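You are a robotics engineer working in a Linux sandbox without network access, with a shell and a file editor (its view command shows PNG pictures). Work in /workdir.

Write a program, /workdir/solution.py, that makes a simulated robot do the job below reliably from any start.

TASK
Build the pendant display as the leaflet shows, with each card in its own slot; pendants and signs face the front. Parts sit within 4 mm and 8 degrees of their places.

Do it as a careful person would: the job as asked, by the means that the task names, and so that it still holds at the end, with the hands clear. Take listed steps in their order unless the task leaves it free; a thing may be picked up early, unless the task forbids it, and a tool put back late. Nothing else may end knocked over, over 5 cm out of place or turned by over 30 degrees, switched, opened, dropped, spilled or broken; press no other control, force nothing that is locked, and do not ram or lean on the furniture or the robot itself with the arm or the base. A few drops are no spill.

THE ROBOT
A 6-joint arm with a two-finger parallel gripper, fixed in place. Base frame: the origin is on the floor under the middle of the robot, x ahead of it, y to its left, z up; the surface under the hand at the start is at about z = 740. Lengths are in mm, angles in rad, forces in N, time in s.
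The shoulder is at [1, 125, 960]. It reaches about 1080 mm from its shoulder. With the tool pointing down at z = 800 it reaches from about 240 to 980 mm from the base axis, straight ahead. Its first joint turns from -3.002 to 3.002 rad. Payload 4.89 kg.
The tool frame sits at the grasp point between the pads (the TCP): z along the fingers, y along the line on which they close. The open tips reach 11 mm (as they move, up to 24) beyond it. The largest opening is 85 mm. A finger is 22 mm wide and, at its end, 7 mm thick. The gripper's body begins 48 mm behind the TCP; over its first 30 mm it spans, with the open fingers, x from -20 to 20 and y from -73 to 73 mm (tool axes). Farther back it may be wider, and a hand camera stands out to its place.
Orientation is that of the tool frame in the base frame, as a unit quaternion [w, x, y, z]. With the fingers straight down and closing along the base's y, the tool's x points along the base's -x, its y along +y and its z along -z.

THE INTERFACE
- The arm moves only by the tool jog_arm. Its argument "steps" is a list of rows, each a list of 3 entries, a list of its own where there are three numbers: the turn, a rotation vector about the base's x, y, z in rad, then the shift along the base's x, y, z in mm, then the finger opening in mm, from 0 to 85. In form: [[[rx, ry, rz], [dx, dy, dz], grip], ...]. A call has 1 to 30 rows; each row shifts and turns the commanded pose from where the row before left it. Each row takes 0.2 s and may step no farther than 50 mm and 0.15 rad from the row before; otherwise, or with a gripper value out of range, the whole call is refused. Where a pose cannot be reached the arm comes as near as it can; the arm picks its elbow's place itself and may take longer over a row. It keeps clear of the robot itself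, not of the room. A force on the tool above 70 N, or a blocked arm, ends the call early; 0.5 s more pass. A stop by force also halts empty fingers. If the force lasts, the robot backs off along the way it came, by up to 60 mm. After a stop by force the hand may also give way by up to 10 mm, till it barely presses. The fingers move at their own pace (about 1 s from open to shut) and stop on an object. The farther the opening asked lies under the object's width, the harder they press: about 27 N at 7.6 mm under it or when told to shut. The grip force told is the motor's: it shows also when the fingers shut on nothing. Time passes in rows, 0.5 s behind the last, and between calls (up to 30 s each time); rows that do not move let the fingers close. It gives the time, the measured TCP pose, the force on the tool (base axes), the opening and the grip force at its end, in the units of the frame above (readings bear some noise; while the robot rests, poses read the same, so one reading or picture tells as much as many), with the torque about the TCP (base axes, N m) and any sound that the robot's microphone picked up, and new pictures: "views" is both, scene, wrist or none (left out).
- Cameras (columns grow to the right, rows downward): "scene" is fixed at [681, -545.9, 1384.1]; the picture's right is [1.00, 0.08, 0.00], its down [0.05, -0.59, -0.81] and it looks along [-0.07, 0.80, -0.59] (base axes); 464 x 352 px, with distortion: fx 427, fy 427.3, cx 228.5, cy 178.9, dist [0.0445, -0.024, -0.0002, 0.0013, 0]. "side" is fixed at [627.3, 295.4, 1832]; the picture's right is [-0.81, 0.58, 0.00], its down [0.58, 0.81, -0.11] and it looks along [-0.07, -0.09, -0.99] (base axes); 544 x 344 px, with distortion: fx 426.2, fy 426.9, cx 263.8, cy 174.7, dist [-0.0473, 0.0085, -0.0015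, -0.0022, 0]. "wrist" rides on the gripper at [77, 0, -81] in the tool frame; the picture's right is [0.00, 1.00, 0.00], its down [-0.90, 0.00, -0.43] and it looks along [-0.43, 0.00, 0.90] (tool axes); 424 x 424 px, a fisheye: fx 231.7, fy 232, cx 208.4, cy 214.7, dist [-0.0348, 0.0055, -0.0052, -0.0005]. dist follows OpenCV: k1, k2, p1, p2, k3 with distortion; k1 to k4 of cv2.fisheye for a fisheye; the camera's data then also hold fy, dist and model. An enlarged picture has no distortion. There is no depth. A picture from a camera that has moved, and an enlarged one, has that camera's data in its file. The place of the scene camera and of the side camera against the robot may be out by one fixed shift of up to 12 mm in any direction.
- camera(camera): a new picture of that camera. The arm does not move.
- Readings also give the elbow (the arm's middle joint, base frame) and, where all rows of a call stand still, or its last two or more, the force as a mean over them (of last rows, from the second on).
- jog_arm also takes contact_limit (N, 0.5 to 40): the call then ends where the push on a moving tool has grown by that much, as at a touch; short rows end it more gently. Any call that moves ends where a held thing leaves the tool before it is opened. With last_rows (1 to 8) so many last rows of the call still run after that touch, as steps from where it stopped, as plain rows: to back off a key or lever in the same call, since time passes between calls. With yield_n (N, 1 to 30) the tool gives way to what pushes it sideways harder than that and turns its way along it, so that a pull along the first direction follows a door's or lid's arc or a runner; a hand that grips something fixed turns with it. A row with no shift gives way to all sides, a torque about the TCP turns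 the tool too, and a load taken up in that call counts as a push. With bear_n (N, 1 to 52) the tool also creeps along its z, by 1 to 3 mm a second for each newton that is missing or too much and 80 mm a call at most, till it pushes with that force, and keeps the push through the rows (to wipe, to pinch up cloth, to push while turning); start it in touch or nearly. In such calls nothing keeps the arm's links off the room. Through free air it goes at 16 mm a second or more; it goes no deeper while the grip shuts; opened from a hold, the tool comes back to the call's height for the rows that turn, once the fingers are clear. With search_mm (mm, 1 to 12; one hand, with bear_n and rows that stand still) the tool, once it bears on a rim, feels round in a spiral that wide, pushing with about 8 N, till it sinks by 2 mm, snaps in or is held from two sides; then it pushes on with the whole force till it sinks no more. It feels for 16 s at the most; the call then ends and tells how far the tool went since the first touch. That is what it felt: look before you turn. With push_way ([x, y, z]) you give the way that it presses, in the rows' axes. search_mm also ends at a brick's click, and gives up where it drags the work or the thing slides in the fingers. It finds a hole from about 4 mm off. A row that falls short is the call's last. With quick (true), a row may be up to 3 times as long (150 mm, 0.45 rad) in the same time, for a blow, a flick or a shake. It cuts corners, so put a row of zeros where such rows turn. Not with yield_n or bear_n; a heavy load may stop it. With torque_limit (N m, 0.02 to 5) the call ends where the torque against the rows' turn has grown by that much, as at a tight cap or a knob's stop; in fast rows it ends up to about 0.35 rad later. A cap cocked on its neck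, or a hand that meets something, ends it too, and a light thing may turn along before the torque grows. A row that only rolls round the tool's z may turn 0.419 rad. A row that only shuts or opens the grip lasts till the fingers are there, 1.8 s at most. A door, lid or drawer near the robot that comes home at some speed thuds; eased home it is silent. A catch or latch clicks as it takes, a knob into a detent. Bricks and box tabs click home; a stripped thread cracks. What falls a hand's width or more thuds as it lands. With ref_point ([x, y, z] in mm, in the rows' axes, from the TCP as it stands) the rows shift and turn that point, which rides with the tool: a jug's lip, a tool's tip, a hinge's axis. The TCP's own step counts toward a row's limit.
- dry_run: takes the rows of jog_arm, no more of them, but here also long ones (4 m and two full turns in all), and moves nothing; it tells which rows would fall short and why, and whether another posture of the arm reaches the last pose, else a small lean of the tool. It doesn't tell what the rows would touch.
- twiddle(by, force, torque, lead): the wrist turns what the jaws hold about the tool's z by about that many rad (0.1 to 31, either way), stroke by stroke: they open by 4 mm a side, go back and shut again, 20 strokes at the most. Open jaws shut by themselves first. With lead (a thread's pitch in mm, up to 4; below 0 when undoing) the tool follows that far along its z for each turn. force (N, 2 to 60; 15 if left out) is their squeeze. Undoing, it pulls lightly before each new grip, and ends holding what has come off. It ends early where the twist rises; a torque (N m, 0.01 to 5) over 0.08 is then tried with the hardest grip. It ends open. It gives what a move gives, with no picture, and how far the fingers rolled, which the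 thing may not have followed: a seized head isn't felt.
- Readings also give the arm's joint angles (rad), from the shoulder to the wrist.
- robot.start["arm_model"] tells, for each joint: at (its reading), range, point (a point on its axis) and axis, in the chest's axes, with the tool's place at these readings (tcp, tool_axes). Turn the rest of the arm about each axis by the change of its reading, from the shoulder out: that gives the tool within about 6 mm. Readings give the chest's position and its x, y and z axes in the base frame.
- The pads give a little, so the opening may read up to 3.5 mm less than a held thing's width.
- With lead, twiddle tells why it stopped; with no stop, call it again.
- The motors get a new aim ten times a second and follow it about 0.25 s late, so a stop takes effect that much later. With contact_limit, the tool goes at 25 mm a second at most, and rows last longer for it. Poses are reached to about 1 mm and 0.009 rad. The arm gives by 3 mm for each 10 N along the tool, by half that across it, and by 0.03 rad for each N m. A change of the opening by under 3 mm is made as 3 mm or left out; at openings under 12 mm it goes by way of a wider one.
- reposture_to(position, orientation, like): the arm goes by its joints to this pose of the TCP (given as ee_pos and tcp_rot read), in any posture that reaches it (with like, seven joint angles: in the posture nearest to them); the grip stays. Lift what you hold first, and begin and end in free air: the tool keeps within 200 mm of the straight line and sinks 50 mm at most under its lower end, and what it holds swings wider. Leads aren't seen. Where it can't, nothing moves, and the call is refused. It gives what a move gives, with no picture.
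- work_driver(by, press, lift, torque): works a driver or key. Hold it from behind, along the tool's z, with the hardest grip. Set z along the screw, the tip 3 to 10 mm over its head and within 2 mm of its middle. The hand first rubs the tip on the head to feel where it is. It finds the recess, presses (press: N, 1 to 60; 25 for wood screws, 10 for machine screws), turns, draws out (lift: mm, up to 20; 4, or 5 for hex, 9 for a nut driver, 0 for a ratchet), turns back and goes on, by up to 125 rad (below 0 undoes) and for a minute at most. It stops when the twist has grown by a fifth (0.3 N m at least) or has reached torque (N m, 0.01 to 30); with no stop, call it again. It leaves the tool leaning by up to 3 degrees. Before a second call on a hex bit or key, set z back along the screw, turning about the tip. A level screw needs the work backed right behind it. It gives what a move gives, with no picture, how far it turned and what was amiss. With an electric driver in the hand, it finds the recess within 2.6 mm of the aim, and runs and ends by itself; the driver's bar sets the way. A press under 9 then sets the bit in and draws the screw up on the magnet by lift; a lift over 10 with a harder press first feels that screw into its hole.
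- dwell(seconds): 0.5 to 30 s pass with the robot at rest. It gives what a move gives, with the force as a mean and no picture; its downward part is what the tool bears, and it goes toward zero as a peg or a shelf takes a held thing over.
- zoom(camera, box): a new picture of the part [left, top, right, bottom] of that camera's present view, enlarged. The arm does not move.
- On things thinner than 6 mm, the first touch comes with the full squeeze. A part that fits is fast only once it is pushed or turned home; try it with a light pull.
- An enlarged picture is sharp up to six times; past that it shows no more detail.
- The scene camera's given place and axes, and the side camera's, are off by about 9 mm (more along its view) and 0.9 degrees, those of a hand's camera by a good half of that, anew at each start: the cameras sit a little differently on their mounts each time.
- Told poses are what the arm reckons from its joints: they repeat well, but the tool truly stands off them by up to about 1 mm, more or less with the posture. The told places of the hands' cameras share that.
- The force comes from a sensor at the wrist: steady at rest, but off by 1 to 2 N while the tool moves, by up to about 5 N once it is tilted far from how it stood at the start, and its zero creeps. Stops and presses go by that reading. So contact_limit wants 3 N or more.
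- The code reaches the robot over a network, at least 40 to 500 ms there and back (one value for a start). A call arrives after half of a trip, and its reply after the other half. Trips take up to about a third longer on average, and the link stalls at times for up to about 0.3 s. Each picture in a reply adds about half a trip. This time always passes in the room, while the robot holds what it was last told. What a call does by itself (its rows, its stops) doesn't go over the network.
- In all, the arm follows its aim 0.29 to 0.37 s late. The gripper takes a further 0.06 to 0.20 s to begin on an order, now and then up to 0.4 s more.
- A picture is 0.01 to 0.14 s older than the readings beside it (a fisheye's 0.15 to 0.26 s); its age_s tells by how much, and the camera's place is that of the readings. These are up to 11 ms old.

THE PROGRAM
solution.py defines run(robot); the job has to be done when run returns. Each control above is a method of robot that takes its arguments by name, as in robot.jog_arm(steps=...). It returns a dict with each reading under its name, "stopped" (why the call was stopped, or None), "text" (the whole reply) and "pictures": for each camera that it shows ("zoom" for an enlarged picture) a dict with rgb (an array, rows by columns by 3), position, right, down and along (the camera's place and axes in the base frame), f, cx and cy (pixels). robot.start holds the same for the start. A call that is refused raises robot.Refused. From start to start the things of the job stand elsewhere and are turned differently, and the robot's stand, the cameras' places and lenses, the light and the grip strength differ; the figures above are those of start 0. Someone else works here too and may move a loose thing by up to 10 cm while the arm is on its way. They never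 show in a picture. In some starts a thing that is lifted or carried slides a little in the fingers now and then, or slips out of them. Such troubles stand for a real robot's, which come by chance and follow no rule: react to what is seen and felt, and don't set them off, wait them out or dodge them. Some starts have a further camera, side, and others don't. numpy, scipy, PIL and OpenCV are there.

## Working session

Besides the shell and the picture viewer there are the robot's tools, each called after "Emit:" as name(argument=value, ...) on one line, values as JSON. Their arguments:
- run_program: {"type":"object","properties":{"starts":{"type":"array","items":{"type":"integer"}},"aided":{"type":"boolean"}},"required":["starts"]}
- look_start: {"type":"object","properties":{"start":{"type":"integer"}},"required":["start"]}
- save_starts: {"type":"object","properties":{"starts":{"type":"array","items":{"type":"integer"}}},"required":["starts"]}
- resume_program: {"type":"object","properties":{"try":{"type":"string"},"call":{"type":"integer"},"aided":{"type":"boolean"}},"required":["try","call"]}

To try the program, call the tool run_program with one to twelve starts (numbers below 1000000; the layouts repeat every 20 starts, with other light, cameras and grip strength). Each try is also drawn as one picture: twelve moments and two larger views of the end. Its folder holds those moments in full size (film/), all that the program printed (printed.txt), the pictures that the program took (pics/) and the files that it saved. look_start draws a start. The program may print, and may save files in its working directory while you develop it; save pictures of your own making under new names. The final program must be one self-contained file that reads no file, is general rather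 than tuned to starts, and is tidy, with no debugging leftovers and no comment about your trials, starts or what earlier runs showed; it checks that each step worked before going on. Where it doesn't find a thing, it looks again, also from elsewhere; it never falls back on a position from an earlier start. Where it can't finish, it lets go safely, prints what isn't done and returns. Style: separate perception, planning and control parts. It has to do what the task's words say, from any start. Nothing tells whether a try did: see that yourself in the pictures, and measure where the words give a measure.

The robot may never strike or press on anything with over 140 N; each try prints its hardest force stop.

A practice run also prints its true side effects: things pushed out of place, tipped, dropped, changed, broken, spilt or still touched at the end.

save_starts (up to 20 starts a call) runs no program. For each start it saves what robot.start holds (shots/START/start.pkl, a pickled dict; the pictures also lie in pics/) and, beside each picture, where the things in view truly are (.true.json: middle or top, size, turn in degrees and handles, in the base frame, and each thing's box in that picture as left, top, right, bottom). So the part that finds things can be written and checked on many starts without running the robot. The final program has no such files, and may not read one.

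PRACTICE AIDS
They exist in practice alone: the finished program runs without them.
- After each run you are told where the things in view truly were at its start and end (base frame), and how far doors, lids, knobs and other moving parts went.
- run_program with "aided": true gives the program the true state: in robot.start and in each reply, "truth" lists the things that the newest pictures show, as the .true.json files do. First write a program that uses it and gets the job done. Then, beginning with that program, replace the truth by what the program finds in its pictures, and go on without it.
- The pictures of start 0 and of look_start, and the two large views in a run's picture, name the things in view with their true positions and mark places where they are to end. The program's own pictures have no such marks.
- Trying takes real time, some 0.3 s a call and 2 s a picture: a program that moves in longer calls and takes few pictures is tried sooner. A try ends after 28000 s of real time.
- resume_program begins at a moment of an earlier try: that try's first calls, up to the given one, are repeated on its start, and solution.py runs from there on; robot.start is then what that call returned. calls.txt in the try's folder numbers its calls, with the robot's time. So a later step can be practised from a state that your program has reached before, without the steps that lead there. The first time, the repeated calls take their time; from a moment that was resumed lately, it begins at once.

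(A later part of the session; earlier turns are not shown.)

```bash
cd /workdir; ls runs | tail -30; wc -l src/*.py dev/*.py; ls runs/019_start30 | head; wc runs/019_start30/notes.txt; head -c 14000 runs/019_start30/notes.txt
```

```text
014_start15
014_start17
014_start2
015_start15
015_start2
016_start15
016_start2
016_start5
017_start20
017_start28
017_start34
017_start36
017_start38
017_start39
018_start21
018_start22
018_start23
018_start24
018_start25
018_start26
018_start27
018_start29
019_start30
019_start31
019_start32
019_start33
019_start35
019_start37
019_start41
019_start42
   133 src/10_geometry.py
   200 src/20_models.py
   167 src/25_leaflet.py
   242 src/30_vision.py
   297 src/35_finding.py
   199 src/37_hunting.py
   164 src/40_planning.py
   245 src/45_grasps.py
   165 src/50_control.py
   280 src/55_survey.py
   263 src/60_job.py
     2 dev/cards.py
    42 dev/collect.py
    10 dev/drops.py
     8 dev/ed.py
    30 dev/geo.py
    54 dev/hooks.py
    33 dev/inject.py
    34 dev/load.py
    18 dev/lv.py
    19 dev/show.py
    22 dev/sm.py
    18 dev/sm2.py
    12 dev/truth.py
    14 dev/x1.py
    16 dev/x2.py
    26 dev/x3.py
    39 dev/x_lib.py
  2752 total
calls.txt
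film
film.png
log.pkl
notes.txt
pics
printed.txt
solution.py
  6663  88551 524994 runs/019_start30/notes.txt
[14|6] mount [ 0.962 -3.815  6.693  0.011  0.001 -0.001] [(0.86), (0.81), (0.9)]
[16|7] tray [(0.71), (0.38)]
[16|7] rail? 0.81 [338. 595. 768.] 1.0
[16|7] rail? 0.76 [301. 632. 768.] 1.0
[16|7] rail? 0.66 [434. 432. 753.] -0.0
[16|7] rail? 0.64 [341. 592. 773.] -0.0
[16|7] rail? 0.56 [304. 629. 772.] -0.0
[16|7] rail? 0.49 [322. 609. 771.] -0.0
[16|7] rail? 0.45 [432. 435. 750.] 1.0
[16|7] rail? 0.44 [325. 609. 768.] 1.0
[16|7] rail? 0.36 [600. 285. 769.] 1.0
[16|7] rack [(0.41), (0.84)]
[18|8] rack 0.89 [-0.537  1.491 -0.276 -0.    -0.     0.002]
[18|8] names 0 0.706289508627645
[28|12] mount [ 0.513 -4.442  7.242  0.01   0.002 -0.002] [(0.85), (0.84), (0.88), (0.88), (0.77), (0.88), (0.81)]
[28|12] rail pattern 0.8315618286530176
[28|12] rail pattern 0.7877152618020773
[28|12] rail pattern 0.21076101809740067
[34|14] examine rail [(0.76)] [ 0.014 -0.576 -0.091  0.019  0.002  0.002]
[34|14] orient 0.0 0.01 [ 0. -1.  0.]
[34|14] orient 0.0 -0.03 [-0.  1.  0.]
[34|14] orient 0.136 -0.01 [-0. -1. -0.]
[34|14] orient 0.136 0.03 [ 0.  1. -0.]
[34|14] MOVE left side side 0.2 Seat [-130.      15.       8.       0.       0.       1.571] [20.     0.    70.298  0.     3.142  0.   ] 12.0 0.0
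[36|15] pick side [ 0.502  0.511 -0.278  0.002 -0.    -0.   ]
[40|17] pick side [ 0.478  0.002 -0.124  0.     0.001  0.001]
[42|17] grip 12.2 [-0.7  0.4  0.1]
[46|19] base 0.95 [ 0.072 -0.346  0.325 -0.    -0.     0.002]
[46|19] held 0.75 [ 0.034  0.17   0.001  0.001 -0.    -0.001]
[46|19] held 0.75 [-0.748  0.12   2.154  0.001  0.034  0.001]
[46|19] miss 0.97 [ 0.885 -0.662 70.802 -0.003 -0.002 -0.   ]
[49|21] base 0.92 [-0.111  0.192 -0.435 -0.    -0.    -0.001]
[49|21] held 0.67 [-0.191  0.253 -0.034  0.001  0.    -0.004]
[49|21] held 0.67 [-0.222  0.278 -0.002  0.001  0.002 -0.004]
[49|21] miss 0.86 [ 0.638 -0.726 -1.229 -0.003 -0.002  0.004]
[51|21] STOP stopped in row 18: the force on the tool changed by as muc [-0.1  1.5  1. ]
[51|21] down (0, 0) True [ 0.826 -0.097  0.253 -0.001  0.002  0.005] 0.3 [-0.1  1.5  1. ]
[55|22] base 0.84 [ 0.812  0.719 -0.294 -0.    -0.     0.   ]
[55|22] rival 0.84
[55|22] SEATED left side 0.84 [-0.002  0.029 -0.186 -0.003  0.006  0.004]
[55|22] MOVE right side side 0.3 Seat [130.     15.      8.      0.      0.      1.571] [20.     0.    70.298  0.     3.142  0.   ] 12.0 0.0
[57|23] pick side [ 0.021  0.776 -0.106  0.003  0.    -0.004]
[61|25] pick side [ 0.301 -0.154  0.103  0.     0.     0.004]
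[63|25] grip 12.2 [-0.4  1.   0.9]
[67|27] base 0.87 [-0.623 -0.732 -0.063 -0.     0.    -0.003]
[67|27] held 0.73 [ 0.254  0.181  0.077  0.     0.    -0.001]
[67|27] held 0.72 [ 0.593  0.2    0.943  0.001  0.05  -0.003]
[67|27] miss 1.48 [ 1.388 -0.319 71.55  -0.007 -0.001  0.005]
[70|29] base 0.92 [-0.308  0.677  0.325 -0.    -0.    -0.   ]
[70|29] held 0.78 [ 0.383  0.193  0.081  0.     0.001 -0.002]
[70|29] held 0.79 [-0.103  0.214  1.604  0.001  0.03  -0.003]
[70|29] miss 1.12 [-0.885 -0.614 -0.887 -0.008  0.     0.006]
[73|31] base 0.92 [ 0.04  -0.254  0.111 -0.    -0.    -0.   ]
[73|31] held 0.77 [ 0.388  0.233  0.042  0.     0.001 -0.002]
[73|31] held 0.78 [-0.001  0.222  1.482  0.001  0.029 -0.002]
[73|31] miss 0.76 [-0.71   0.194 -0.111  0.001 -0.003 -0.003]
[75|31] STOP stopped in row 12: the force on the tool changed by as muc [0.  0.  0.4]
[75|31] down (0, 0) True [-1.203  0.744  8.165 -0.001  0.006  0.002] 8.2 [0.  0.  0.4]
[77|31] STOP stopped in row 10: the force on the tool changed by as muc [0.1 0.2 1.5]
[77|31] down (0, -4.5) True [-0.467 -3.199 10.357  0.007  0.005 -0.008] 10.4 [0.1 0.2 1.5]
[79|31] STOP stopped in row 18: the force on the tool changed by as muc [-0.3  1.   0.8]
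[79|31] down (0, 0) True [-0.219  0.802  0.331  0.003  0.004 -0.003] 0.3 [-0.3  1.   0.8]
[83|32] base 0.83 [-0.08   0.217 -0.282 -0.     0.    -0.001]
[83|32] rival 0.84
[83|32] SEATED right side 0.84 [-0.243 -0.018 -0.083  0.002  0.008 -0.004]
[83|32] MOVE bottom rail rail 0.1 Seat [  0. -31.  32.   0.   0.   0.] [-0.     0.    28.931  0.     3.142  0.   ] 24.0 0.0
[89|34] pick rail [-0.465  0.389  0.281  0.    -0.     0.002]
[92|36] pick rail [ 0.134 -0.164 -0.025  0.    -0.    -0.001]
[94|36] grip 23.9 [0.  1.  1.2]
[98|38] base 0.9 [ 0.578 -0.092  0.254 -0.    -0.     0.001]
[98|38] held 0.94 [ 0.107  0.354  0.244  0.     0.002 -0.003]
[98|38] miss 1.7 [-0.002  0.803 41.928  0.001 -0.001  0.006]
[101|40] base 0.88 [-0.089 -0.113  0.206 -0.    -0.    -0.002]
[101|40] held 0.95 [ 0.107  0.262  0.168  0.     0.001 -0.003]
[101|40] miss 0.93 [ 0.95   0.254  0.973  0.001 -0.001 -0.001]
[104|42] base 0.88 [ 0.099  0.135 -0.184 -0.    -0.     0.001]
[104|42] held 0.95 [ 0.134  0.275  0.172  0.     0.    -0.003]
[104|42] miss 0.84 [ 0.847  0.233 -0.53   0.001 -0.002 -0.001]
[106|42] STOP stopped in row 18: the force on the tool changed by as muc [-0.3  0.7  0.9]
[106|42] down (0, 0) True [ 0.8    0.03  -0.029  0.001  0.002 -0.001] -0.0 [-0.3  0.7  0.9]
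[111|43] base 0.82 [ 0.095  0.062 -0.52   0.     0.     0.002]
[111|43] rival 0.85
[111|43] SEATED bottom rail 0.86 [ 0.605 -0.129  0.03   0.     0.001 -0.002]
[111|43] MOVE middle rail rail 0.1 Seat [ 0.  5. 54.  0.  0.  0.] [ 0.    -0.    28.931 -3.142  0.     0.   ] 24.0 0.0
[115|45] pick rail [-0.413 -0.091 -0.005 -0.     0.001  0.   ]
[118|47] pick rail [-0.106  0.119 -0.17   0.     0.     0.   ]
[120|47] grip 23.9 [0.1 0.7 0.5]
[124|49] base 0.83 [-0.169 -0.428  0.6   -0.    -0.    -0.001]
[124|49] held 0.94 [ 0.057  0.152  0.046  0.    -0.001 -0.   ]
[124|49] miss 1.58 [-0.671  1.313 25.424  0.001  0.     0.003]
[127|51] base 0.89 [-0.024  0.187 -0.104  0.    -0.    -0.001]
[127|51] held 0.95 [-0.102  0.183 -0.243  0.    -0.001 -0.001]
[127|51] miss 1.43 [-0.424  0.885 -0.783  0.001 -0.     0.004]
[130|53] base 0.89 [ 0.063 -0.038  0.006  0.    -0.    -0.   ]
[130|53] held 0.95 [-0.117  0.172 -0.182  0.     0.    -0.   ]
[130|53] miss 0.83 [-0.724 -0.128 -0.059  0.001 -0.001  0.004]
[132|53] STOP stopped in row 19: the force on the tool changed by as muc [-0.1 -0.1  0.3]
[132|53] down (0, 0) True [ 0.019 -0.333 -0.357 -0.003 -0.003  0.002] -0.4 [-0.1 -0.1  0.3]
[136|54] base 0.84 [ 0.142 -0.208 -0.678  0.    -0.     0.003]
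[136|54] rival 0.83
[136|54] SEATED middle rail 0.83 [ 0.191 -0.17   0.076  0.001 -0.     0.002]
[136|54] MOVE top rail rail 20.1 Place [-50.      0.     18.      0.      0.      3.142] [122.    -23.193   9.     -1.571  -0.      0.   ] 18.0 0.66
[139|55] pick rail [0.095 0.106 0.382 0.    0.    0.   ]
[141|56] pick rail [-0.31   0.197 -0.004  0.    -0.001  0.001]
[143|56] grip 17.9 [ 1.  -0.2  0.9]
[146|57] tray 0.87 [ 0.019 -1.318 -0.303  0.    -0.    -0.005]
[146|57] held 0.77 [-1.303 -0.22   1.574  0.001  0.004 -0.002]
[146|57] held 0.76 [-1.949 -0.297  2.675  0.     0.028 -0.002]
[146|57] miss 1.28 [ -1.343 -42.869  55.684  -0.     -0.005  -0.002]
[148|58] tray 0.84 [ 0.456  0.001 -0.024  0.    -0.    -0.005]
[148|58] held 0.78 [-1.247  0.36   1.309  0.001  0.004 -0.002]
[148|58] held 0.79 [-1.554  0.352  1.866  0.001  0.019 -0.002]
[148|58] miss 1.25 [ 0.157 -0.001 -1.304 -0.    -0.008  0.002]
[150|58] STOP stopped in row 10: the force on the tool changed by as muc [-0.5  3.7  0.9]
[150|58] down (0, 0) True [ 0.158  0.586 -1.636 -0.001 -0.005  0.003] -1.7 [-0.5  3.7  0.9]
[157|60] examine rail [(0.65)] [ 1.971 12.551 16.095  2.064  0.055  0.03 ]
[157|60] orient 0.227 0.025 [-0.  -0.9  0.5]
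[157|60] orient 0.227 -0.015 [0.  0.9 0.5]
[157|60] orient 0.0 -0.025 [ 0.  -0.9 -0.5]
[157|60] orient 0.0 0.015 [-0.   0.9 -0.5]
[157|60] MOVE top rail rail 20.8 Place [ 0.     0.    18.     0.     0.     3.142] [126.156  -0.     30.478  -3.13    0.      0.274] 24.0 0.0
[161|61] TROUBLE the rail is not where it was
[167|63] tray 0.93 [-0.32   0.515  0.175  0.    -0.     0.01 ]
[173|65] examine rail [(0.57)] [ 0.006 -0.25   5.702  0.105 -0.003 -0.005]
[182|69] base 0.8 [-0.163  0.872 -0.241  0.    -0.    -0.001]
[182|69] tray 0.89 [-0.093 -0.139 -0.179  0.    -0.     0.001]
[182|69] hunt [((2.24), [340.0, 520.0, 767.0]), ((2.23), [340.0, 520.0, 767.0]), ((2.2), [340.0, 520.0, 767.0])]
[188|71] examine rail [(0.82)] [ 0.147 -0.393 -0.544 -0.004 -0.001 -0.001]
[188|71] orient 0.012 -0.015 [0. 0. 1.]
[188|71] orient 0.012 0.025 [-0. -0.  1.]
[188|71] orient 0.0 0.015 [-0.  0. -1.]
[188|71] orient 0.0 -0.025 [ 0. -0. -1.]
[188|71] MOVE top rail rail 0.1 Seat [ 0. 41. 76.  0.  0.  0.] [ 0.    -0.    28.931 -3.142  0.     0.   ] 24.0 0.0
[192|73] pick rail [ 0.115  0.244 -0.203  0.    -0.001 -0.   ]
[195|75] pick rail [-0.1    0.032 -0.203 -0.    -0.    -0.   ]
[197|75] grip 23.9 [0.5 0.4 0.4]
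[201|77] base 0.85 [ 0.104 -0.822  1.062  0.    -0.     0.   ]
[201|77] held 0.81 [-0.013  0.034  0.3    0.     0.001 -0.003]
[201|77] miss 0.9 [-0.101  0.5   70.111 -0.005  0.004  0.003]
[204|79] base 0.87 [-0.321 -0.156  0.009  0.    -0.    -0.001]
[204|79] held 0.95 [-0.343  0.148 -0.325  0.     0.001 -0.003]
[204|79] miss 0.95 [-0.681  0.293  0.576 -0.005  0.003 -0.005]
[207|81] base 0.85 [-0.175  0.158  0.051  0.    -0.     0.001]
[207|81] held 0.95 [-0.394  0.233 -0.415  0.     0.001 -0.003]
[207|81] miss 0.85 [ 0.116  0.47  -0.108  0.004 -0.     0.003]
[209|81] STOP stopped in row 19: the force on the tool changed by as muc [-0.3  0.7  1.3]
[209|81] down (0, 0) True [-0.028  0.492 -0.409  0.004 -0.002  0.003] -0.4 [-0.3  0.7  1.3]
[213|82] base 0.83 [ 0.728 -0.34  -0.439  0.    -0.     0.001]
[213|82] rival 0.68
[213|82] SEATED top rail 0.68 [ 0.111  0.271  0.165 -0.002 -0.004  0.   ]
[218|84] examine rail [(0.66)] [-0.165  0.298 -0.156 -0.002  0.002  0.002]
[218|84] orient 0.0 0.01 [ 0.  0. -1.]
[218|84] orient 0.0 -0.03 [-0. -0. -1.]
[218|84] orient 0.018 -0.01 [-0.  0.  1.]
[218|84] orient 0.018 0.03 [ 0. -0.  1.]
[218|84] MOVE black ring card black ring card 0.2 Seat [-90.  41.  80.   0.   0.   0.] [ 0.    -0.    74.124 -3.142  0.     0.   ] 2.0 0.0
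[221|85] rack 0.74 [-0.122  0.253 -0.237 -0.     0.     0.004]
[221|85] pick black ring card [-0.853 -1.294 -0.203 -0.    -0.002  0.004]
[223|86] rack 0.64 [-0.263 -0.452  0.094 -0.    -0.     0.003]
[223|86] pick black ring card [-0.562 -0.452  0.094 -0.    -0.     0.003]
[225|86] grip 1.9 [0.3 0.5 1. ]
[228|87] base 0.8 [ 0.049  0.118  0.417  0.    -0.    -0.002]
[228|87] held 0.91 [ 0.     0.241 -0.     0.001 -0.     0.   ]
[228|87] miss 1.06 [ 1.047 -0.111 56.95   0.005 -0.001  0.001]
[230|88] base 0.76 [-0.109 -0.019  0.415  0.    -0.     0.002]
[230|88] held 0.92 [ 0.     0.236 -0.     0.001 -0.     0.   ]
[230|88] miss 0.71 [ 0.7   -0.115 -0.164  0.005 -0.001 -0.001]
[232|88] STOP stopped in row 12: the force on the tool changed by as muc [-0.2  0.   2.1]
[232|88] down (0, 0) True [ 0.875  0.074 12.038  0.005 -0.003 -0.001] 12.0 [-0.2  0.   2.1]
[234|88] STOP stopped in row 12: the force on the tool changed by as muc [0.5 0.2 1.1]
[234|88] down (0, -4.5) True [ 0.921 -4.169 11.938  0.005 -0.003 -0.001] 11.9 [0.5 0.2 1.1]
[236|88] STOP stopped in row 12: the force on the tool changed by as muc [-0.5  0.2  1.3]
[236|88] down (0, 0) True [ 1.345 -0.19  12.038  0.005 -0.003 -0.001] 12.0 [-0.5  0.2  1.3]
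[238|88] STOP stopped in row 11: the force on the tool changed by as muc [0.1 0.5 1.4]
[238|88] down (-1.5, 0) True [-0.229  0.118 11.838  0.005 -0.003 -0.001] 11.8 [0.1 0.5 1.4]
[240|88] STOP stopped in row 12: the force on the tool changed by as muc [-0.1  0.8  1.1]
[240|88] down (1.5, 0) True [ 2.341  0.486 12.038  0.005 -0.003 -0.001] 12.0 [-0.1  0.8  1.1]
[242|88] STOP stopped in row 11: the force on the tool changed by as muc [0.1 0.4 1.4]
[242|88] down (0, 1.3) True [ 0.959  1.475 11.938  0.005 -0.003 -0.001] 11.9 [0.1 0.4 1.4]
[244|88] STOP stopped in row 11: the force on the tool changed by as muc [0.1 0.4 1. ]
[244|88] down (0, -1.3) True [ 1.102 -1.267 12.038  0.005 -0.003 -0.001] 12.0 [0.1 0.4 1. ]
[246|88] STOP stopped in row 12: the force on the tool changed by as muc [-0.1  0.8  1.3]
[246|88] down (-3, 0) True [-2.337  0.195 11.938  0.005 -0.003 -0.001] 11.9 [-0.1  0.8  1.3]
[248|88] STOP stopped in row 11: the force on the tool changed by as muc [-0.4  0.6  1.1]
[248|88] down (3, 0) True [ 3.578 -0.081 11.838  0.005 -0.003 -0.001] 11.8 [-0.4  0.6  1.1]
[250|88] STOP stopped in row 12: the force on the tool changed by as muc [-0.1  0.3  0.9]
[250|88] down (0, 2.6) True [ 0.831  2.803 11.938  0.005 -0.003 -0.001] 11.9 [-0.1  0.3  0.9]
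[252|88] STOP stopped in row 12: the force on the tool changed by as muc [-0.5  1.1  1.5]
[252|88] down (0, -2.6) True [ 0.945 -2.457 12.038  0.005 -0.003 -0.001] 12.0 [-0.5  1.1  1.5]
[254|88] STOP stopped in row 12: the force on the tool changed by as muc [0.1 0.2 1.4]
[254|88] down (-1.5, 1.3) True [-0.406  1.443 12.036  0.005 -0.001 -0.001] 12.0 [0.1 0.2 1.4]
[256|88] STOP stopped in row 12: the force on the tool changed by as muc [-0.1  0.6  1.1]
[256|88] down (1.5, -1.3) True [ 2.093 -1.398 12.238  0.005 -0.003 -0.001] 12.2 [-0.1  0.6  1.1]
[258|88] STOP stopped in row 11: the force on the tool changed by as muc [-0.3  0.4  1.4]
[258|88] down (1.5, 1.3) True [ 2.248  1.305 12.238  0.005 -0.003 -0.001] 12.2 [-0.3  0.4  1.4]
[260|88] STOP stopped in row 11: the force on the tool changed by as muc [-0.1 -0.1  1. ]
[260|88] down (-1.5, -1.3) True [-0.633 -1.048 12.036  0.005 -0.001 -0.001] 12.0 [-0.1 -0.1  1. ]
[262|88] STOP stopped in row 13: the force on the tool changed by as muc [-0.4  0.1  1.2]
[262|88] down (-4.5, 0) True [-3.579 -0.045 12.138  0.005 -0.003 -0.001] 12.1 [-0.4  0.1  1.2]
[264|88] STOP stopped in row 12: the force on the tool changed by as muc [-0.4  0.1  0.3]
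[264|88] down (4.5, 0) True [ 5.141 -0.095 12.036  0.005 -0.001 -0.001] 12.0 [-0.4  0.1  0.3]
[266|88] STOP stopped in row 11: the force on the tool changed by as muc [-0.8 -0.2  2.3]
[266|88] down (-6, 0) True [-5.175  0.458 11.936  0.005 -0.001 -0.001] 11.9 [-0.8 -0.2  2.3]
[268|88] STOP stopped in row 11: the force on the tool changed by as muc [-0.1  0.5  1.5]
[268|88] down (6, 0) True [ 6.581  0.119
```

```bash
cd /workdir; cat src/60_job.py
```

```text
# ======================================================================
# Control: picking a part up and setting it down
# ======================================================================

ENTRY = 9.0         # how far over the rim of its place a part is lined up
PROBES = [(0, 0), (0, -4.5), (0, 0), (-1.5, 0), (1.5, 0), (0, 1.3), (0, -1.3), (-3, 0), (3, 0), (0, 2.6), (0, -2.6),
          (-1.5, 1.3), (1.5, -1.3), (1.5, 1.3), (-1.5, -1.3), (-4.5, 0), (4.5, 0), (-6, 0), (6, 0)]


class Handler:
    """Carries out moves, by sight and by touch."""

    def __init__(self, pilot, surveyor):
        self.pilot, self.surveyor = pilot, surveyor

    def carry_out(self, move):
        """Takes the part to its place. If it won't go there, it is put back where it was."""
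        pilot = self.pilot
        origin = self.pick(move)
        taken = pilot.grasp
        for last_try in (False, True):
            try:
                self.align(move, taken)
                self.lower(move.place)
                return self.release(move.grip.width + move.place.spare, move.grip.standoff)
            except Slip:
                raise
            except Trouble as trouble:
                note("TROUBLE", trouble)  # dev
                pilot.feel_to(shift(z=40) @ pilot.aim, 4.0, 15)
                if last_try:
                    pilot.travel_over(shift(z=30) @ origin)
                    raise
                self.surveyor.look_round(move.place.pose[:3, 3], ((-60, 15), (60, 15)))

    def pick(self, move):
        """Grips a part and lifts it. Gives the tool's pose at the grip."""
        pilot, part, grip = self.pilot, move.part, move.grip
        part.pose, wider = move.start, hand_boxes(grip.width + 2 * SPARE)
        roomy = grip.width < 5 and clearance(part.pose @ grip.tool @ wider, pilot.world.obstacles([part])) > 5
        pilot.grip = grip.width + SPARE * (1 + roomy)
        hover = part.pose @ grip.tool @ shift(z=-grip.standoff)
        pilot.travel_over(hover)
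        if pilot.aim[2, 3] > hover[2, 3] + 5 and pilot.feel_to(hover, 20.0, 8):
            raise Trouble(f"the hand met something on its way to the {part.name}")
        for reach in (6, 0):
            before = part.pose  # dev
            if not self.surveyor.fit_loose(part, reach):
                raise Trouble(f"the {part.name} is not where it was")
            note("pick", part.name, twist(inverse(before) @ part.pose))  # dev
            if pilot.feel_to(shift(z=3 * grip.by_edges) @ plumb(part) @ grip.tool, 4.0, 6):
                raise Trouble(f"the fingers met something at the {part.name}")
        if grip.by_edges:
            self.touch_down(grip)
        pilot.set_grip(0)
        note("grip", pilot.reading["opening"], pilot.force)  # dev
        if not pilot.holds(grip.width):
            raise Trouble(f"the {part.name} is not between the fingers")
        origin, off = pilot.aim, twist(inverse(plumb(part) @ grip.tool) @ pilot.tool) * (1, 0, 1, 0, 1, 0)
        pilot.held, pilot.held_width, pilot.grasp = part, grip.width, grip.tool @ pose(off[:3], off[3:])
        if pilot.feel_to(shift(z=22) @ pilot.tool, 2.0, 15):
            raise Trouble(f"the {part.name} does not come free")
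        return origin

    def touch_down(self, grip):
        """Feels for what a thin part lies on, and backs off as far as the fingertips advance when they shut."""
        pilot = self.pilot
        advance = fingertip(grip.width) - fingertip(grip.width + SPARE)
        if pilot.feel_to(shift(z=-advance - 7) @ pilot.aim, 0.8, 3):
            note("touch", pilot.tool[2, 3], pilot.aim[2, 3], pilot.force)  # dev
            pilot.follow([pilot.aim @ shift(z=-0.8 * advance)])

    def align(self, move, taken):
        """Brings the held part over its place, seeing both in the same pictures."""
        pilot, part, place = self.pilot, move.part, move.place

        def entry(height=ENTRY):
            return shift(*place.way * (place.depth + height)) @ place.handover

        pilot.travel_over(entry(ENTRY + 12) @ pilot.grasp)
        for attempt in range(4):
            part.pose = pilot.tool @ inverse(pilot.grasp)
            goal = part.at(place.handover).corners
            feet = goal[:, 2] < goal[:, 2].min() + 6
            views = pilot.look(np.r_[part.corners, goal[feet].mean(0) + CORNERS * (40, 40, 10)])
            if not self.surveyor.fit_board(views, place.board, 0 if attempt else 5) and place.depth and not attempt:
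                raise Trouble(f"the {place.board.name} is not where it was")
            self.surveyor.fit_held(views, taken, move.grip.regular)
            miss = np.abs((part.corners - part.at(entry()).corners)[feet, :2]).max()
            note("miss", round(miss, 2), twist(inverse(entry()) @ part.pose))  # dev
            if attempt and miss < (0.9 if place.depth else 3):
                break
            if attempt:
                pilot.aim = stepped(pilot.aim, 0.6 * step_between(pilot.aim, pilot.tool))
            if pilot.feel_to(entry() @ pilot.grasp, 4.0, 6):
                raise Trouble(f"the {part.name} met something over its place")

    def lower(self, place):
        """Lowers the part till it stops. Where it lands on a slot's rim, it is lifted and tried a little aside."""
        pilot, part, way = self.pilot, self.pilot.held, place.way
        goal, start, slide = part.at(place.handover), pilot.aim, 0.0
        across = goal.pose[:3, 1]
        for x, y in PROBES if place.depth else PROBES[:1]:
            above = shift(*np.cross(across, way) * x + across * y) @ start
            pilot.follow(line(pilot.aim, shift(*way * ((start - pilot.aim)[:3, 3] @ way)) @ pilot.aim, 8) + [above])
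            for limit in (6, 18):
                touched = pilot.feel_to(shift(*-way * (ENTRY + place.depth + 5)) @ above, 1.4, limit)
                part.pose = pilot.tool @ inverse(pilot.grasp)
                height = (part.middle - goal.middle) @ way
                note("down", (x, y), bool(touched), twist(inverse(goal.pose) @ part.pose), round(height, 1), pilot.force)  # dev
                if part.shape in PLATES or not 1.8 < height < place.depth - 2:
                    break
            if height < slide + (place.leeway if place.depth else 8):
                part.pose = part.likely = place.pose
                return
            slide = max(slide, height - place.depth)
        raise Trouble(f"the {part.name} does not go into its place")

    def release(self, opening, standoff):
        """Opens the fingers and draws them off the part."""
        pilot = self.pilot
        pilot.held, pilot.held_width = None, 0.0
        pilot.set_grip(min(opening, 85.0))
        pilot.follow(line(pilot.aim, pilot.aim @ shift(z=-standoff), 8))

    def back_off(self):
        """After a trouble: sets a held part down on what is under it, lets go and draws the hand back."""
        pilot, part = self.pilot, self.pilot.held
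        if part:
            pilot.held_width, width = 0.0, pilot.held_width
            if pilot.holds(width):
                height = part.at(pilot.tool @ inverse(pilot.grasp)).corners[:, 2].min() - pilot.world.table
                pilot.feel_to(shift(z=-height - 3) @ pilot.aim, 3.0, 5)
            part.pose = part.likely = pilot.tool @ inverse(pilot.grasp)
        self.release(max(pilot.opening + SPARE, pilot.grip), HOVER + 15)

    def drag(self, drag):
        """Presses the shut fingertips on a part and draws it along."""
        pilot, part = self.pilot, drag.part
        pilot.grip = 0.0
        pilot.travel_over(shift(z=HOVER) @ drag.tool)
        if pilot.feel_to(shift(z=8) @ drag.tool, 4.0, 6) or not pilot.feel_to(shift(z=-8) @ drag.tool, 0.8, 3):
            raise Trouble(f"the {part.name} is not under the fingertips")
        pilot.follow([shift(z=-1.2) @ pilot.tool])
        note("drag", pilot.force, twist(inverse(drag.tool) @ pilot.tool))  # dev
        start = pilot.tool
        pilot.feel_to(shift(*drag.way) @ pilot.aim, 3.0, 15)
        note("dragged", pilot.force, twist(inverse(drag.tool) @ pilot.tool))  # dev
        part.pose = shift(*(pilot.tool - start)[:3, 3]) @ part.pose
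        pilot.follow(line(pilot.aim, shift(z=HOVER) @ pilot.aim, 8))


# ======================================================================
# The job
# ======================================================================

class Builder:
    """Fills the seats in the leaflet's order. One that can't be filled for now is tried again after the next."""

    STEPS, DRAGS = 30, 3    # for one seat, at most

    def __init__(self, robot):
        self.world = World()
        self.pilot = Pilot(robot, self.world)
        self.surveyor = Surveyor(self.pilot, self.world, robot.start["pictures"]["scene"])
        self.handler = Handler(self.pilot, self.surveyor)
        self.steps, self.grudges = collections.Counter(), collections.defaultdict(collections.Counter)

    def build(self):
        """Builds the display, looks it over, and puts right what has been disturbed on the way."""
        seats = self.world.seats
        self.surveyor.survey()
        for _ in range(3):
            while any(self.fill(seat) for seat in seats if seat.ready and self.steps[seat] < self.STEPS):
                pass
            plates = [seat for seat in seats if seat.part and seat.part.shape in PLATES]
            for _, row in itertools.groupby(plates, lambda seat: seat.carriers):
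                self.surveyor.inspect(list(row))
            if all(seat.part for seat in seats):
                return

    def fill(self, seat):
        """Works on a seat for as long as there is a step to take. Tells whether the display has changed."""
        world, built = self.world, self.world.built
        try:
            if all(part.name != seat.kind for part in world.loose):
                self.steps[seat] += 6
                self.surveyor.find_again(next(p for p in world.parts if p.name == seat.kind and p.pose is None))
            while not seat.part and self.steps[seat] < self.STEPS:
                self.steps[seat] += 1
                for rail in [part for part in world.loose if part.shape is RAIL and self.steps[seat] % 5 == 0]:
                    self.surveyor.seek(rail)
                self.attempt(self.next_step(seat), seat)
        except Trouble as trouble:
            print(f"The {seat.name} has to wait: {trouble}.")
            note("FAILED", seat.name, trouble)  # dev
        return world.built != built

    def next_step(self, seat):
        """A move or drag that helps to fill the seat. What lies where the display is built goes first."""
        world, chain, grudges = self.world, self.pilot.chain, self.grudges[seat]
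        intruders = [part for part in world.loose if world.in_the_way(part)]
        fitting = [part for part in intruders or world.loose if part.name == seat.kind]
        if not seat.ready:
            fitting, intruders = [], [part for part in fitting if world.board_under(part) is world.base]
        if not fitting + intruders:
            raise Trouble("it can't be found" if seat.ready else "what carries it is not in place")
        part = (fitting + intruders)[0]
        step = (plan_move(chain, world, fitting, seat, grudges) or plan_move(chain, world, intruders, None, grudges)
                or grudges["drags"] < self.DRAGS and plan_drag(chain, world, part, grudges)
                or plan_clearing(chain, world, part, grudges))
        if not step:
            raise Trouble(f"there is no room to grip the {part.name}")
        return step

    def attempt(self, step, seat):
        """Carries out a move or a drag, and sees where the part has got to."""
        part, hints, grudges = step.part, [step.part.pose], self.grudges[seat]
        if isinstance(step, Move): note("MOVE", seat.name, part.name, round(step.cost, 1), type(step.place).__name__, twist(step.place.frame), twist(step.grip.tool), step.grip.width, round(np.linalg.norm(twist(step.place.short)[3:]), 2))  # dev
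        else: note("DRAG", part.name, step.cost, twist(step.tool), step.way)  # dev
        self.world.unseat(part)
        try:
            if isinstance(step, Drag):
                self.handler.drag(step)
            else:
                hints.append(step.place.pose)
                grudges[step.place.frame.tobytes()] += 2 * (step.place is not seat)
                self.handler.carry_out(step)
                seat.part = part if step.place is seat else None
        except Trouble as trouble:
            print(f"{seat.name}: {trouble}.")
            note("TROUBLE", trouble)  # dev
            self.handler.back_off()
            if isinstance(trouble, Slip):
                return self.surveyor.find_again(part, hints)
            if isinstance(step, Move):
                grudges[step.grip] += 3
            self.surveyor.look_round(part.middle, ((-60, 15), (60, 15)))
        if seat.part:
            self.surveyor.inspect([seat])
        else:
            self.surveyor.seek(part, hints)

    def finish(self):
        """Leaves the hand empty and above everything."""
        pilot = self.pilot
        if pilot.held:
            self.handler.back_off()
        rise = max(self.world.table + 260 - pilot.aim[2, 3], 0)
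        pilot.follow(line(pilot.aim, shift(z=rise) @ pilot.aim, 20))


def run(robot):
    builder = Builder(robot)
    for stage in (builder.build, builder.finish):
        try:
            stage()
        except (Trouble, robot.Refused) as trouble:
            print(f"Stopped: {trouble}.")
    missing = [seat.name for seat in builder.world.seats if not seat.part]
    print("Not in place: " + ", ".join(missing) + "." if missing else "The display is built.")
```

```bash
cd /workdir; grep -E "MOVE|DRAG|TROUBLE|FAILED|SEATED|UNSEAT|drag" runs/019_start30/notes.txt | cut -c1-150 | sed -n 1,140p
```

```text
[34|14] MOVE left side side 0.2 Seat [-130.      15.       8.       0.       0.       1.571] [20.     0.    70.298  0.     3.142  0.   ] 12.0 0.0
[55|22] SEATED left side 0.84 [-0.002  0.029 -0.186 -0.003  0.006  0.004]
[55|22] MOVE right side side 0.3 Seat [130.     15.      8.      0.      0.      1.571] [20.     0.    70.298  0.     3.142  0.   ] 12.0 0.0
[83|32] SEATED right side 0.84 [-0.243 -0.018 -0.083  0.002  0.008 -0.004]
[83|32] MOVE bottom rail rail 0.1 Seat [  0. -31.  32.   0.   0.   0.] [-0.     0.    28.931  0.     3.142  0.   ] 24.0 0.0
[111|43] SEATED bottom rail 0.86 [ 0.605 -0.129  0.03   0.     0.001 -0.002]
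[111|43] MOVE middle rail rail 0.1 Seat [ 0.  5. 54.  0.  0.  0.] [ 0.    -0.    28.931 -3.142  0.     0.   ] 24.0 0.0
[136|54] SEATED middle rail 0.83 [ 0.191 -0.17   0.076  0.001 -0.     0.002]
[136|54] MOVE top rail rail 20.1 Place [-50.      0.     18.      0.      0.      3.142] [122.    -23.193   9.     -1.571  -0.      0.   ] 18.0 0.66
[157|60] MOVE top rail rail 20.8 Place [ 0.     0.    18.     0.     0.     3.142] [126.156  -0.     30.478  -3.13    0.      0.274] 24.0 0.0
[161|61] TROUBLE the rail is not where it was
[188|71] MOVE top rail rail 0.1 Seat [ 0. 41. 76.  0.  0.  0.] [ 0.    -0.    28.931 -3.142  0.     0.   ] 24.0 0.0
[213|82] SEATED top rail 0.68 [ 0.111  0.271  0.165 -0.002 -0.004  0.   ]
[218|84] MOVE black ring card black ring card 0.2 Seat [-90.  41.  80.   0.   0.   0.] [ 0.    -0.    74.124 -3.142  0.     0.   ] 2.0 0.0
[268|88] TROUBLE the black ring card does not go into its place
[317|93] TROUBLE the black ring card does not go into its place
[319|93] TROUBLE the black ring card does not go into its place
[333|97] MOVE black ring card black ring card 2.4 Seat [-90.  41.  80.   0.   0.   0.] [-4.189  0.    75.667  3.13  -0.     0.274] 2.0 0.0
[386|102] TROUBLE the black ring card does not go into its place
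[433|106] TROUBLE the black ring card does not go into its place
[435|106] TROUBLE the black ring card does not go into its place
[449|110] MOVE black ring card black ring card 2.4 Seat [-90.  41.  80.   0.   0.   0.] [ 4.189 -0.    75.667 -3.13   0.     0.274] 2.0 0.0
[503|115] TROUBLE the black ring card does not go into its place
[550|119] TROUBLE the black ring card does not go into its place
[552|119] TROUBLE the black ring card does not go into its place
[566|123] MOVE black ring card black ring card 3.2 Seat [-90.  41.  80.   0.   0.   0.] [ 0.    -0.    74.124 -3.142  0.     0.   ] 2.0 0.0
[617|127] TROUBLE the black ring card does not go into its place
[664|131] TROUBLE the black ring card does not go into its place
[666|131] TROUBLE the black ring card does not go into its place
[680|135] MOVE black ring card black ring card 18.7 Place [31.    -0.    19.    -1.209 -1.209  1.209] [  0.    -20.267  -4.95   -0.41   -0.41   -1.532
[705|141] MOVE black ring card black ring card 17.8 Seat [-90.  41.  80.   0.   0.   0.] [  0.    -23.051  49.473  -1.76    1.76    0.729] 44 0.0
[758|145] TROUBLE the black ring card does not go into its place
[806|149] TROUBLE the black ring card does not go into its place
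[809|149] TROUBLE the black ring card does not go into its place
[821|153] MOVE black ring card black ring card 18.6 Seat [-90.  41.  80.   0.   0.   0.] [  0.    -23.051  63.473  -1.76    1.76    0.729] 44 0.0
[840|158] TROUBLE the part slipped out of the fingers
[860|168] MOVE black ring card black ring card 2.9 Place [ 0.    31.    19.    -0.    -2.221  2.221] [  0.    -21.682  14.     -1.209  -1.209  -1.209]
[885|174] MOVE black ring card black ring card 19.3 Seat [-90.  41.  80.   0.   0.   0.] [  0.    -23.051  63.473  -1.76    1.76    0.729] 44 0.0
[914|179] TROUBLE the part slipped out of the fingers
[933|189] MOVE black ring card black ring card 3.8 Place [ -0.    -31.     19.      0.      2.221   2.221] [ 0.    21.682 34.     1.209 -1.209  1.209]
[942|191] TROUBLE the black ring card is not between the fingers
[970|205] MOVE black ring card black ring card 3.7 Place [ 21.92  -21.92   19.      0.729  -1.76   -1.76 ] [ 0.    21.682 34.     1.209  1.209 -1.209]
[993|211] MOVE black ring card black ring card 21.9 Place [ 0.    94.     4.     0.     0.     3.142] [-0.    20.267 66.95   1.927  1.927 -0.516] 44 0
[1022|218] MOVE black ring card black ring card 5.3 Seat [-90.  41.  80.   0.   0.   0.] [-4.189  0.    75.667  3.13  -0.     0.274] 2.0 0.0
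[1074|223] TROUBLE the black ring card does not go into its place
[1121|227] TROUBLE the black ring card does not go into its place
[1123|227] TROUBLE the black ring card does not go into its place
[1137|231] MOVE black ring card black ring card 18.7 Place [31.    -0.    19.     1.209 -1.209 -1.209] [ 0.    20.267 -4.95   0.41  -0.41   1.532] 44 
[1145|233] TROUBLE the black ring card is not between the fingers
[1157|237] MOVE black ring card black ring card 5.3 Seat [-90.  41.  80.   0.   0.   0.] [ 4.189 -0.    75.667 -3.13   0.     0.274] 2.0 0.0
[1207|241] TROUBLE the black ring card does not go into its place
[1254|245] TROUBLE the black ring card does not go into its place
[1256|245] TROUBLE the black ring card does not go into its place
[1270|249] MOVE black ring card black ring card 5.4 Seat [-90.  41.  80.   0.   0.   0.] [-8.251  0.    76.431  3.094 -0.     0.546] 2.0 0.0
[1320|253] TROUBLE the black ring card does not go into its place
[1367|257] TROUBLE the black ring card does not go into its place
[1369|257] TROUBLE the black ring card does not go into its place
[1382|261] MOVE black ring card black ring card 6.1 Seat [-90.  41.  80.   0.   0.   0.] [ 0.    -0.    74.124 -3.142  0.     0.   ] 2.0 0.0
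[1432|265] TROUBLE the black ring card does not go into its place
[1479|269] TROUBLE the black ring card does not go into its place
[1481|269] TROUBLE the black ring card does not go into its place
[1495|273] MOVE black ring card black ring card 8.3 Seat [-90.  41.  80.   0.   0.   0.] [-4.189  0.    75.667  3.13  -0.     0.274] 2.0 0.0
[1546|277] TROUBLE the black ring card does not go into its place
[1593|281] TROUBLE the black ring card does not go into its place
[1595|281] TROUBLE the black ring card does not go into its place
[1609|285] MOVE black ring card black ring card 8.3 Seat [-90.  41.  80.   0.   0.   0.] [ 4.189 -0.    75.667 -3.13   0.     0.274] 2.0 0.0
[1659|289] TROUBLE the black ring card does not go into its place
[1706|293] TROUBLE the black ring card does not go into its place
[1708|293] TROUBLE the black ring card does not go into its place
[1722|297] MOVE black ring card black ring card 8.4 Seat [-90.  41.  80.   0.   0.   0.] [-8.251  0.    76.431  3.094 -0.     0.546] 2.0 0.0
[1772|301] TROUBLE the black ring card does not go into its place
[1819|305] TROUBLE the black ring card does not go into its place
[1821|305] TROUBLE the black ring card does not go into its place
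[1834|309] MOVE black ring card black ring card 9.1 Seat [-90.  41.  80.   0.   0.   0.] [ 0.    -0.    74.124 -3.142  0.     0.   ] 2.0 0.0
[1886|314] TROUBLE the black ring card does not go into its place
[1933|318] TROUBLE the black ring card does not go into its place
[1935|318] TROUBLE the black ring card does not go into its place
[1949|322] MOVE black ring card black ring card 11.3 Seat [-90.  41.  80.   0.   0.   0.] [-4.189  0.    75.667  3.13  -0.     0.274] 2.0 0.0
[2000|326] TROUBLE the black ring card does not go into its place
[2047|330] TROUBLE the black ring card does not go into its place
[2049|330] TROUBLE the black ring card does not go into its place
[2063|334] MOVE black ring card black ring card 11.3 Seat [-90.  41.  80.   0.   0.   0.] [ 4.189 -0.    75.667 -3.13   0.     0.274] 2.0 0.0
[2113|338] TROUBLE the black ring card does not go into its place
[2160|342] TROUBLE the black ring card does not go into its place
[2162|342] TROUBLE the black ring card does not go into its place
[2176|346] MOVE black ring card black ring card 11.4 Seat [-90.  41.  80.   0.   0.   0.] [-8.251  0.    76.431  3.094 -0.     0.546] 2.0 0.0
[2226|350] TROUBLE the black ring card does not go into its place
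[2273|354] TROUBLE the black ring card does not go into its place
[2275|354] TROUBLE the black ring card does not go into its place
[2288|358] MOVE black ring card black ring card 12.1 Seat [-90.  41.  80.   0.   0.   0.] [ 0.    -0.    74.124 -3.142  0.     0.   ] 2.0 0.0
[2338|362] TROUBLE the black ring card does not go into its place
[2385|366] TROUBLE the black ring card does not go into its place
[2387|366] TROUBLE the black ring card does not go into its place
[2401|370] MOVE black ring card black ring card 14.3 Seat [-90.  41.  80.   0.   0.   0.] [-4.189  0.    75.667  3.13  -0.     0.274] 2.0 0.0
[2455|376] TROUBLE the black ring card does not go into its place
[2502|380] TROUBLE the black ring card does not go into its place
[2504|380] TROUBLE the black ring card does not go into its place
[2518|384] MOVE black ring card black ring card 14.3 Seat [-90.  41.  80.   0.   0.   0.] [ 4.189 -0.    75.667 -3.13   0.     0.274] 2.0 0.0
[2572|390] TROUBLE the black ring card does not go into its place
[2619|394] TROUBLE the black ring card does not go into its place
[2621|394] TROUBLE the black ring card does not go into its place
[2635|398] MOVE black ring card black ring card 6.0 Seat [-90.  41.  80.   0.   0.   0.] [ 8.251 -0.    76.431 -3.094  0.     0.546] 2.0 0.0
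[2640|400] TROUBLE the black ring card is not where it was
[2652|404] MOVE black ring card black ring card 14.4 Seat [-90.  41.  80.   0.   0.   0.] [-8.251  0.    76.431  3.094 -0.     0.546] 2.0 0.0
[2655|405] TROUBLE the black ring card is not where it was
[2667|409] MOVE black ring card black ring card 15.1 Seat [-90.  41.  80.   0.   0.   0.] [ 0.    -0.    74.124 -3.142  0.     0.   ] 2.0 0.0
[2719|414] TROUBLE the black ring card does not go into its place
[2766|418] TROUBLE the black ring card does not go into its place
[2768|418] TROUBLE the black ring card does not go into its place
[2782|422] MOVE black diamond card black diamond card 0.2 Seat [-30.  41.  80.   0.   0.   0.] [ 0.    -0.    74.124 -3.142  0.     0.   ] 2.0 0.0
[2832|426] TROUBLE the black diamond card does not go into its place
[2879|430] TROUBLE the black diamond card does not go into its place
[2881|430] TROUBLE the black diamond card does not go into its place
[2894|434] MOVE black diamond card black diamond card 2.4 Seat [-30.  41.  80.   0.   0.   0.] [-4.189  0.    75.667  3.13  -0.     0.274] 2.0 0.0
[2947|439] TROUBLE the black diamond card does not go into its place
[2994|443] TROUBLE the black diamond card does not go into its place
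[2996|443] TROUBLE the black diamond card does not go into its place
[3009|447] MOVE black diamond card black diamond card 2.4 Seat [-30.  41.  80.   0.   0.   0.] [ 4.189 -0.    75.667 -3.13   0.     0.274] 2.0 0.0
[3060|451] TROUBLE the black diamond card does not go into its place
[3107|455] TROUBLE the black diamond card does not go into its place
[3109|455] TROUBLE the black diamond card does not go into its place
[3123|459] MOVE black diamond card black diamond card 3.2 Seat [-30.  41.  80.   0.   0.   0.] [ 0.    -0.    74.124 -3.142  0.     0.   ] 2.0 0.0
[3176|464] TROUBLE the black diamond card does not go into its place
[3223|468] TROUBLE the black diamond card does not go into its place
[3225|468] TROUBLE the black diamond card does not go into its place
[3238|472] MOVE black diamond card black diamond card 5.4 Seat [-30.  41.  80.   0.   0.   0.] [-4.189  0.    75.667  3.13  -0.     0.274] 2.0 0.0
[3289|476] TROUBLE the black diamond card does not go into its place
[3336|480] TROUBLE the black diamond card does not go into its place
[3338|480] TROUBLE the black diamond card does not go into its place
[3351|484] MOVE black diamond card black diamond card 5.4 Seat [-30.  41.  80.   0.   0.   0.] [ 4.189 -0.    75.667 -3.13   0.     0.274] 2.0 0.0
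[3402|488] TROUBLE the black diamond card does not go into its place
[3449|492] TROUBLE the black diamond card does not go into its place
[3451|492] TROUBLE the black diamond card does not go into its place
[3464|496] MOVE black diamond card black diamond card 5.6 Seat [-30.  41.  80.   0.   0.   0.] [-8.251  0.    76.431  3.094 -0.     0.546] 2.0 0.0
[3515|500] TROUBLE the black diamond card does not go into its place
[3562|504] TROUBLE the black diamond card does not go into its place
[3564|504] TROUBLE the black diamond card does not go into its place
[3577|508] MOVE black diamond card black diamond card 5.6 Seat [-30.  41.  80.   0.   0.   0.] [ 8.251 -0.    76.431 -3.094  0.     0.546] 2.0 0.0
[3630|513] TROUBLE the black diamond card does not go into its place
[3677|517] TROUBLE the black diamond card does not go into its place
```

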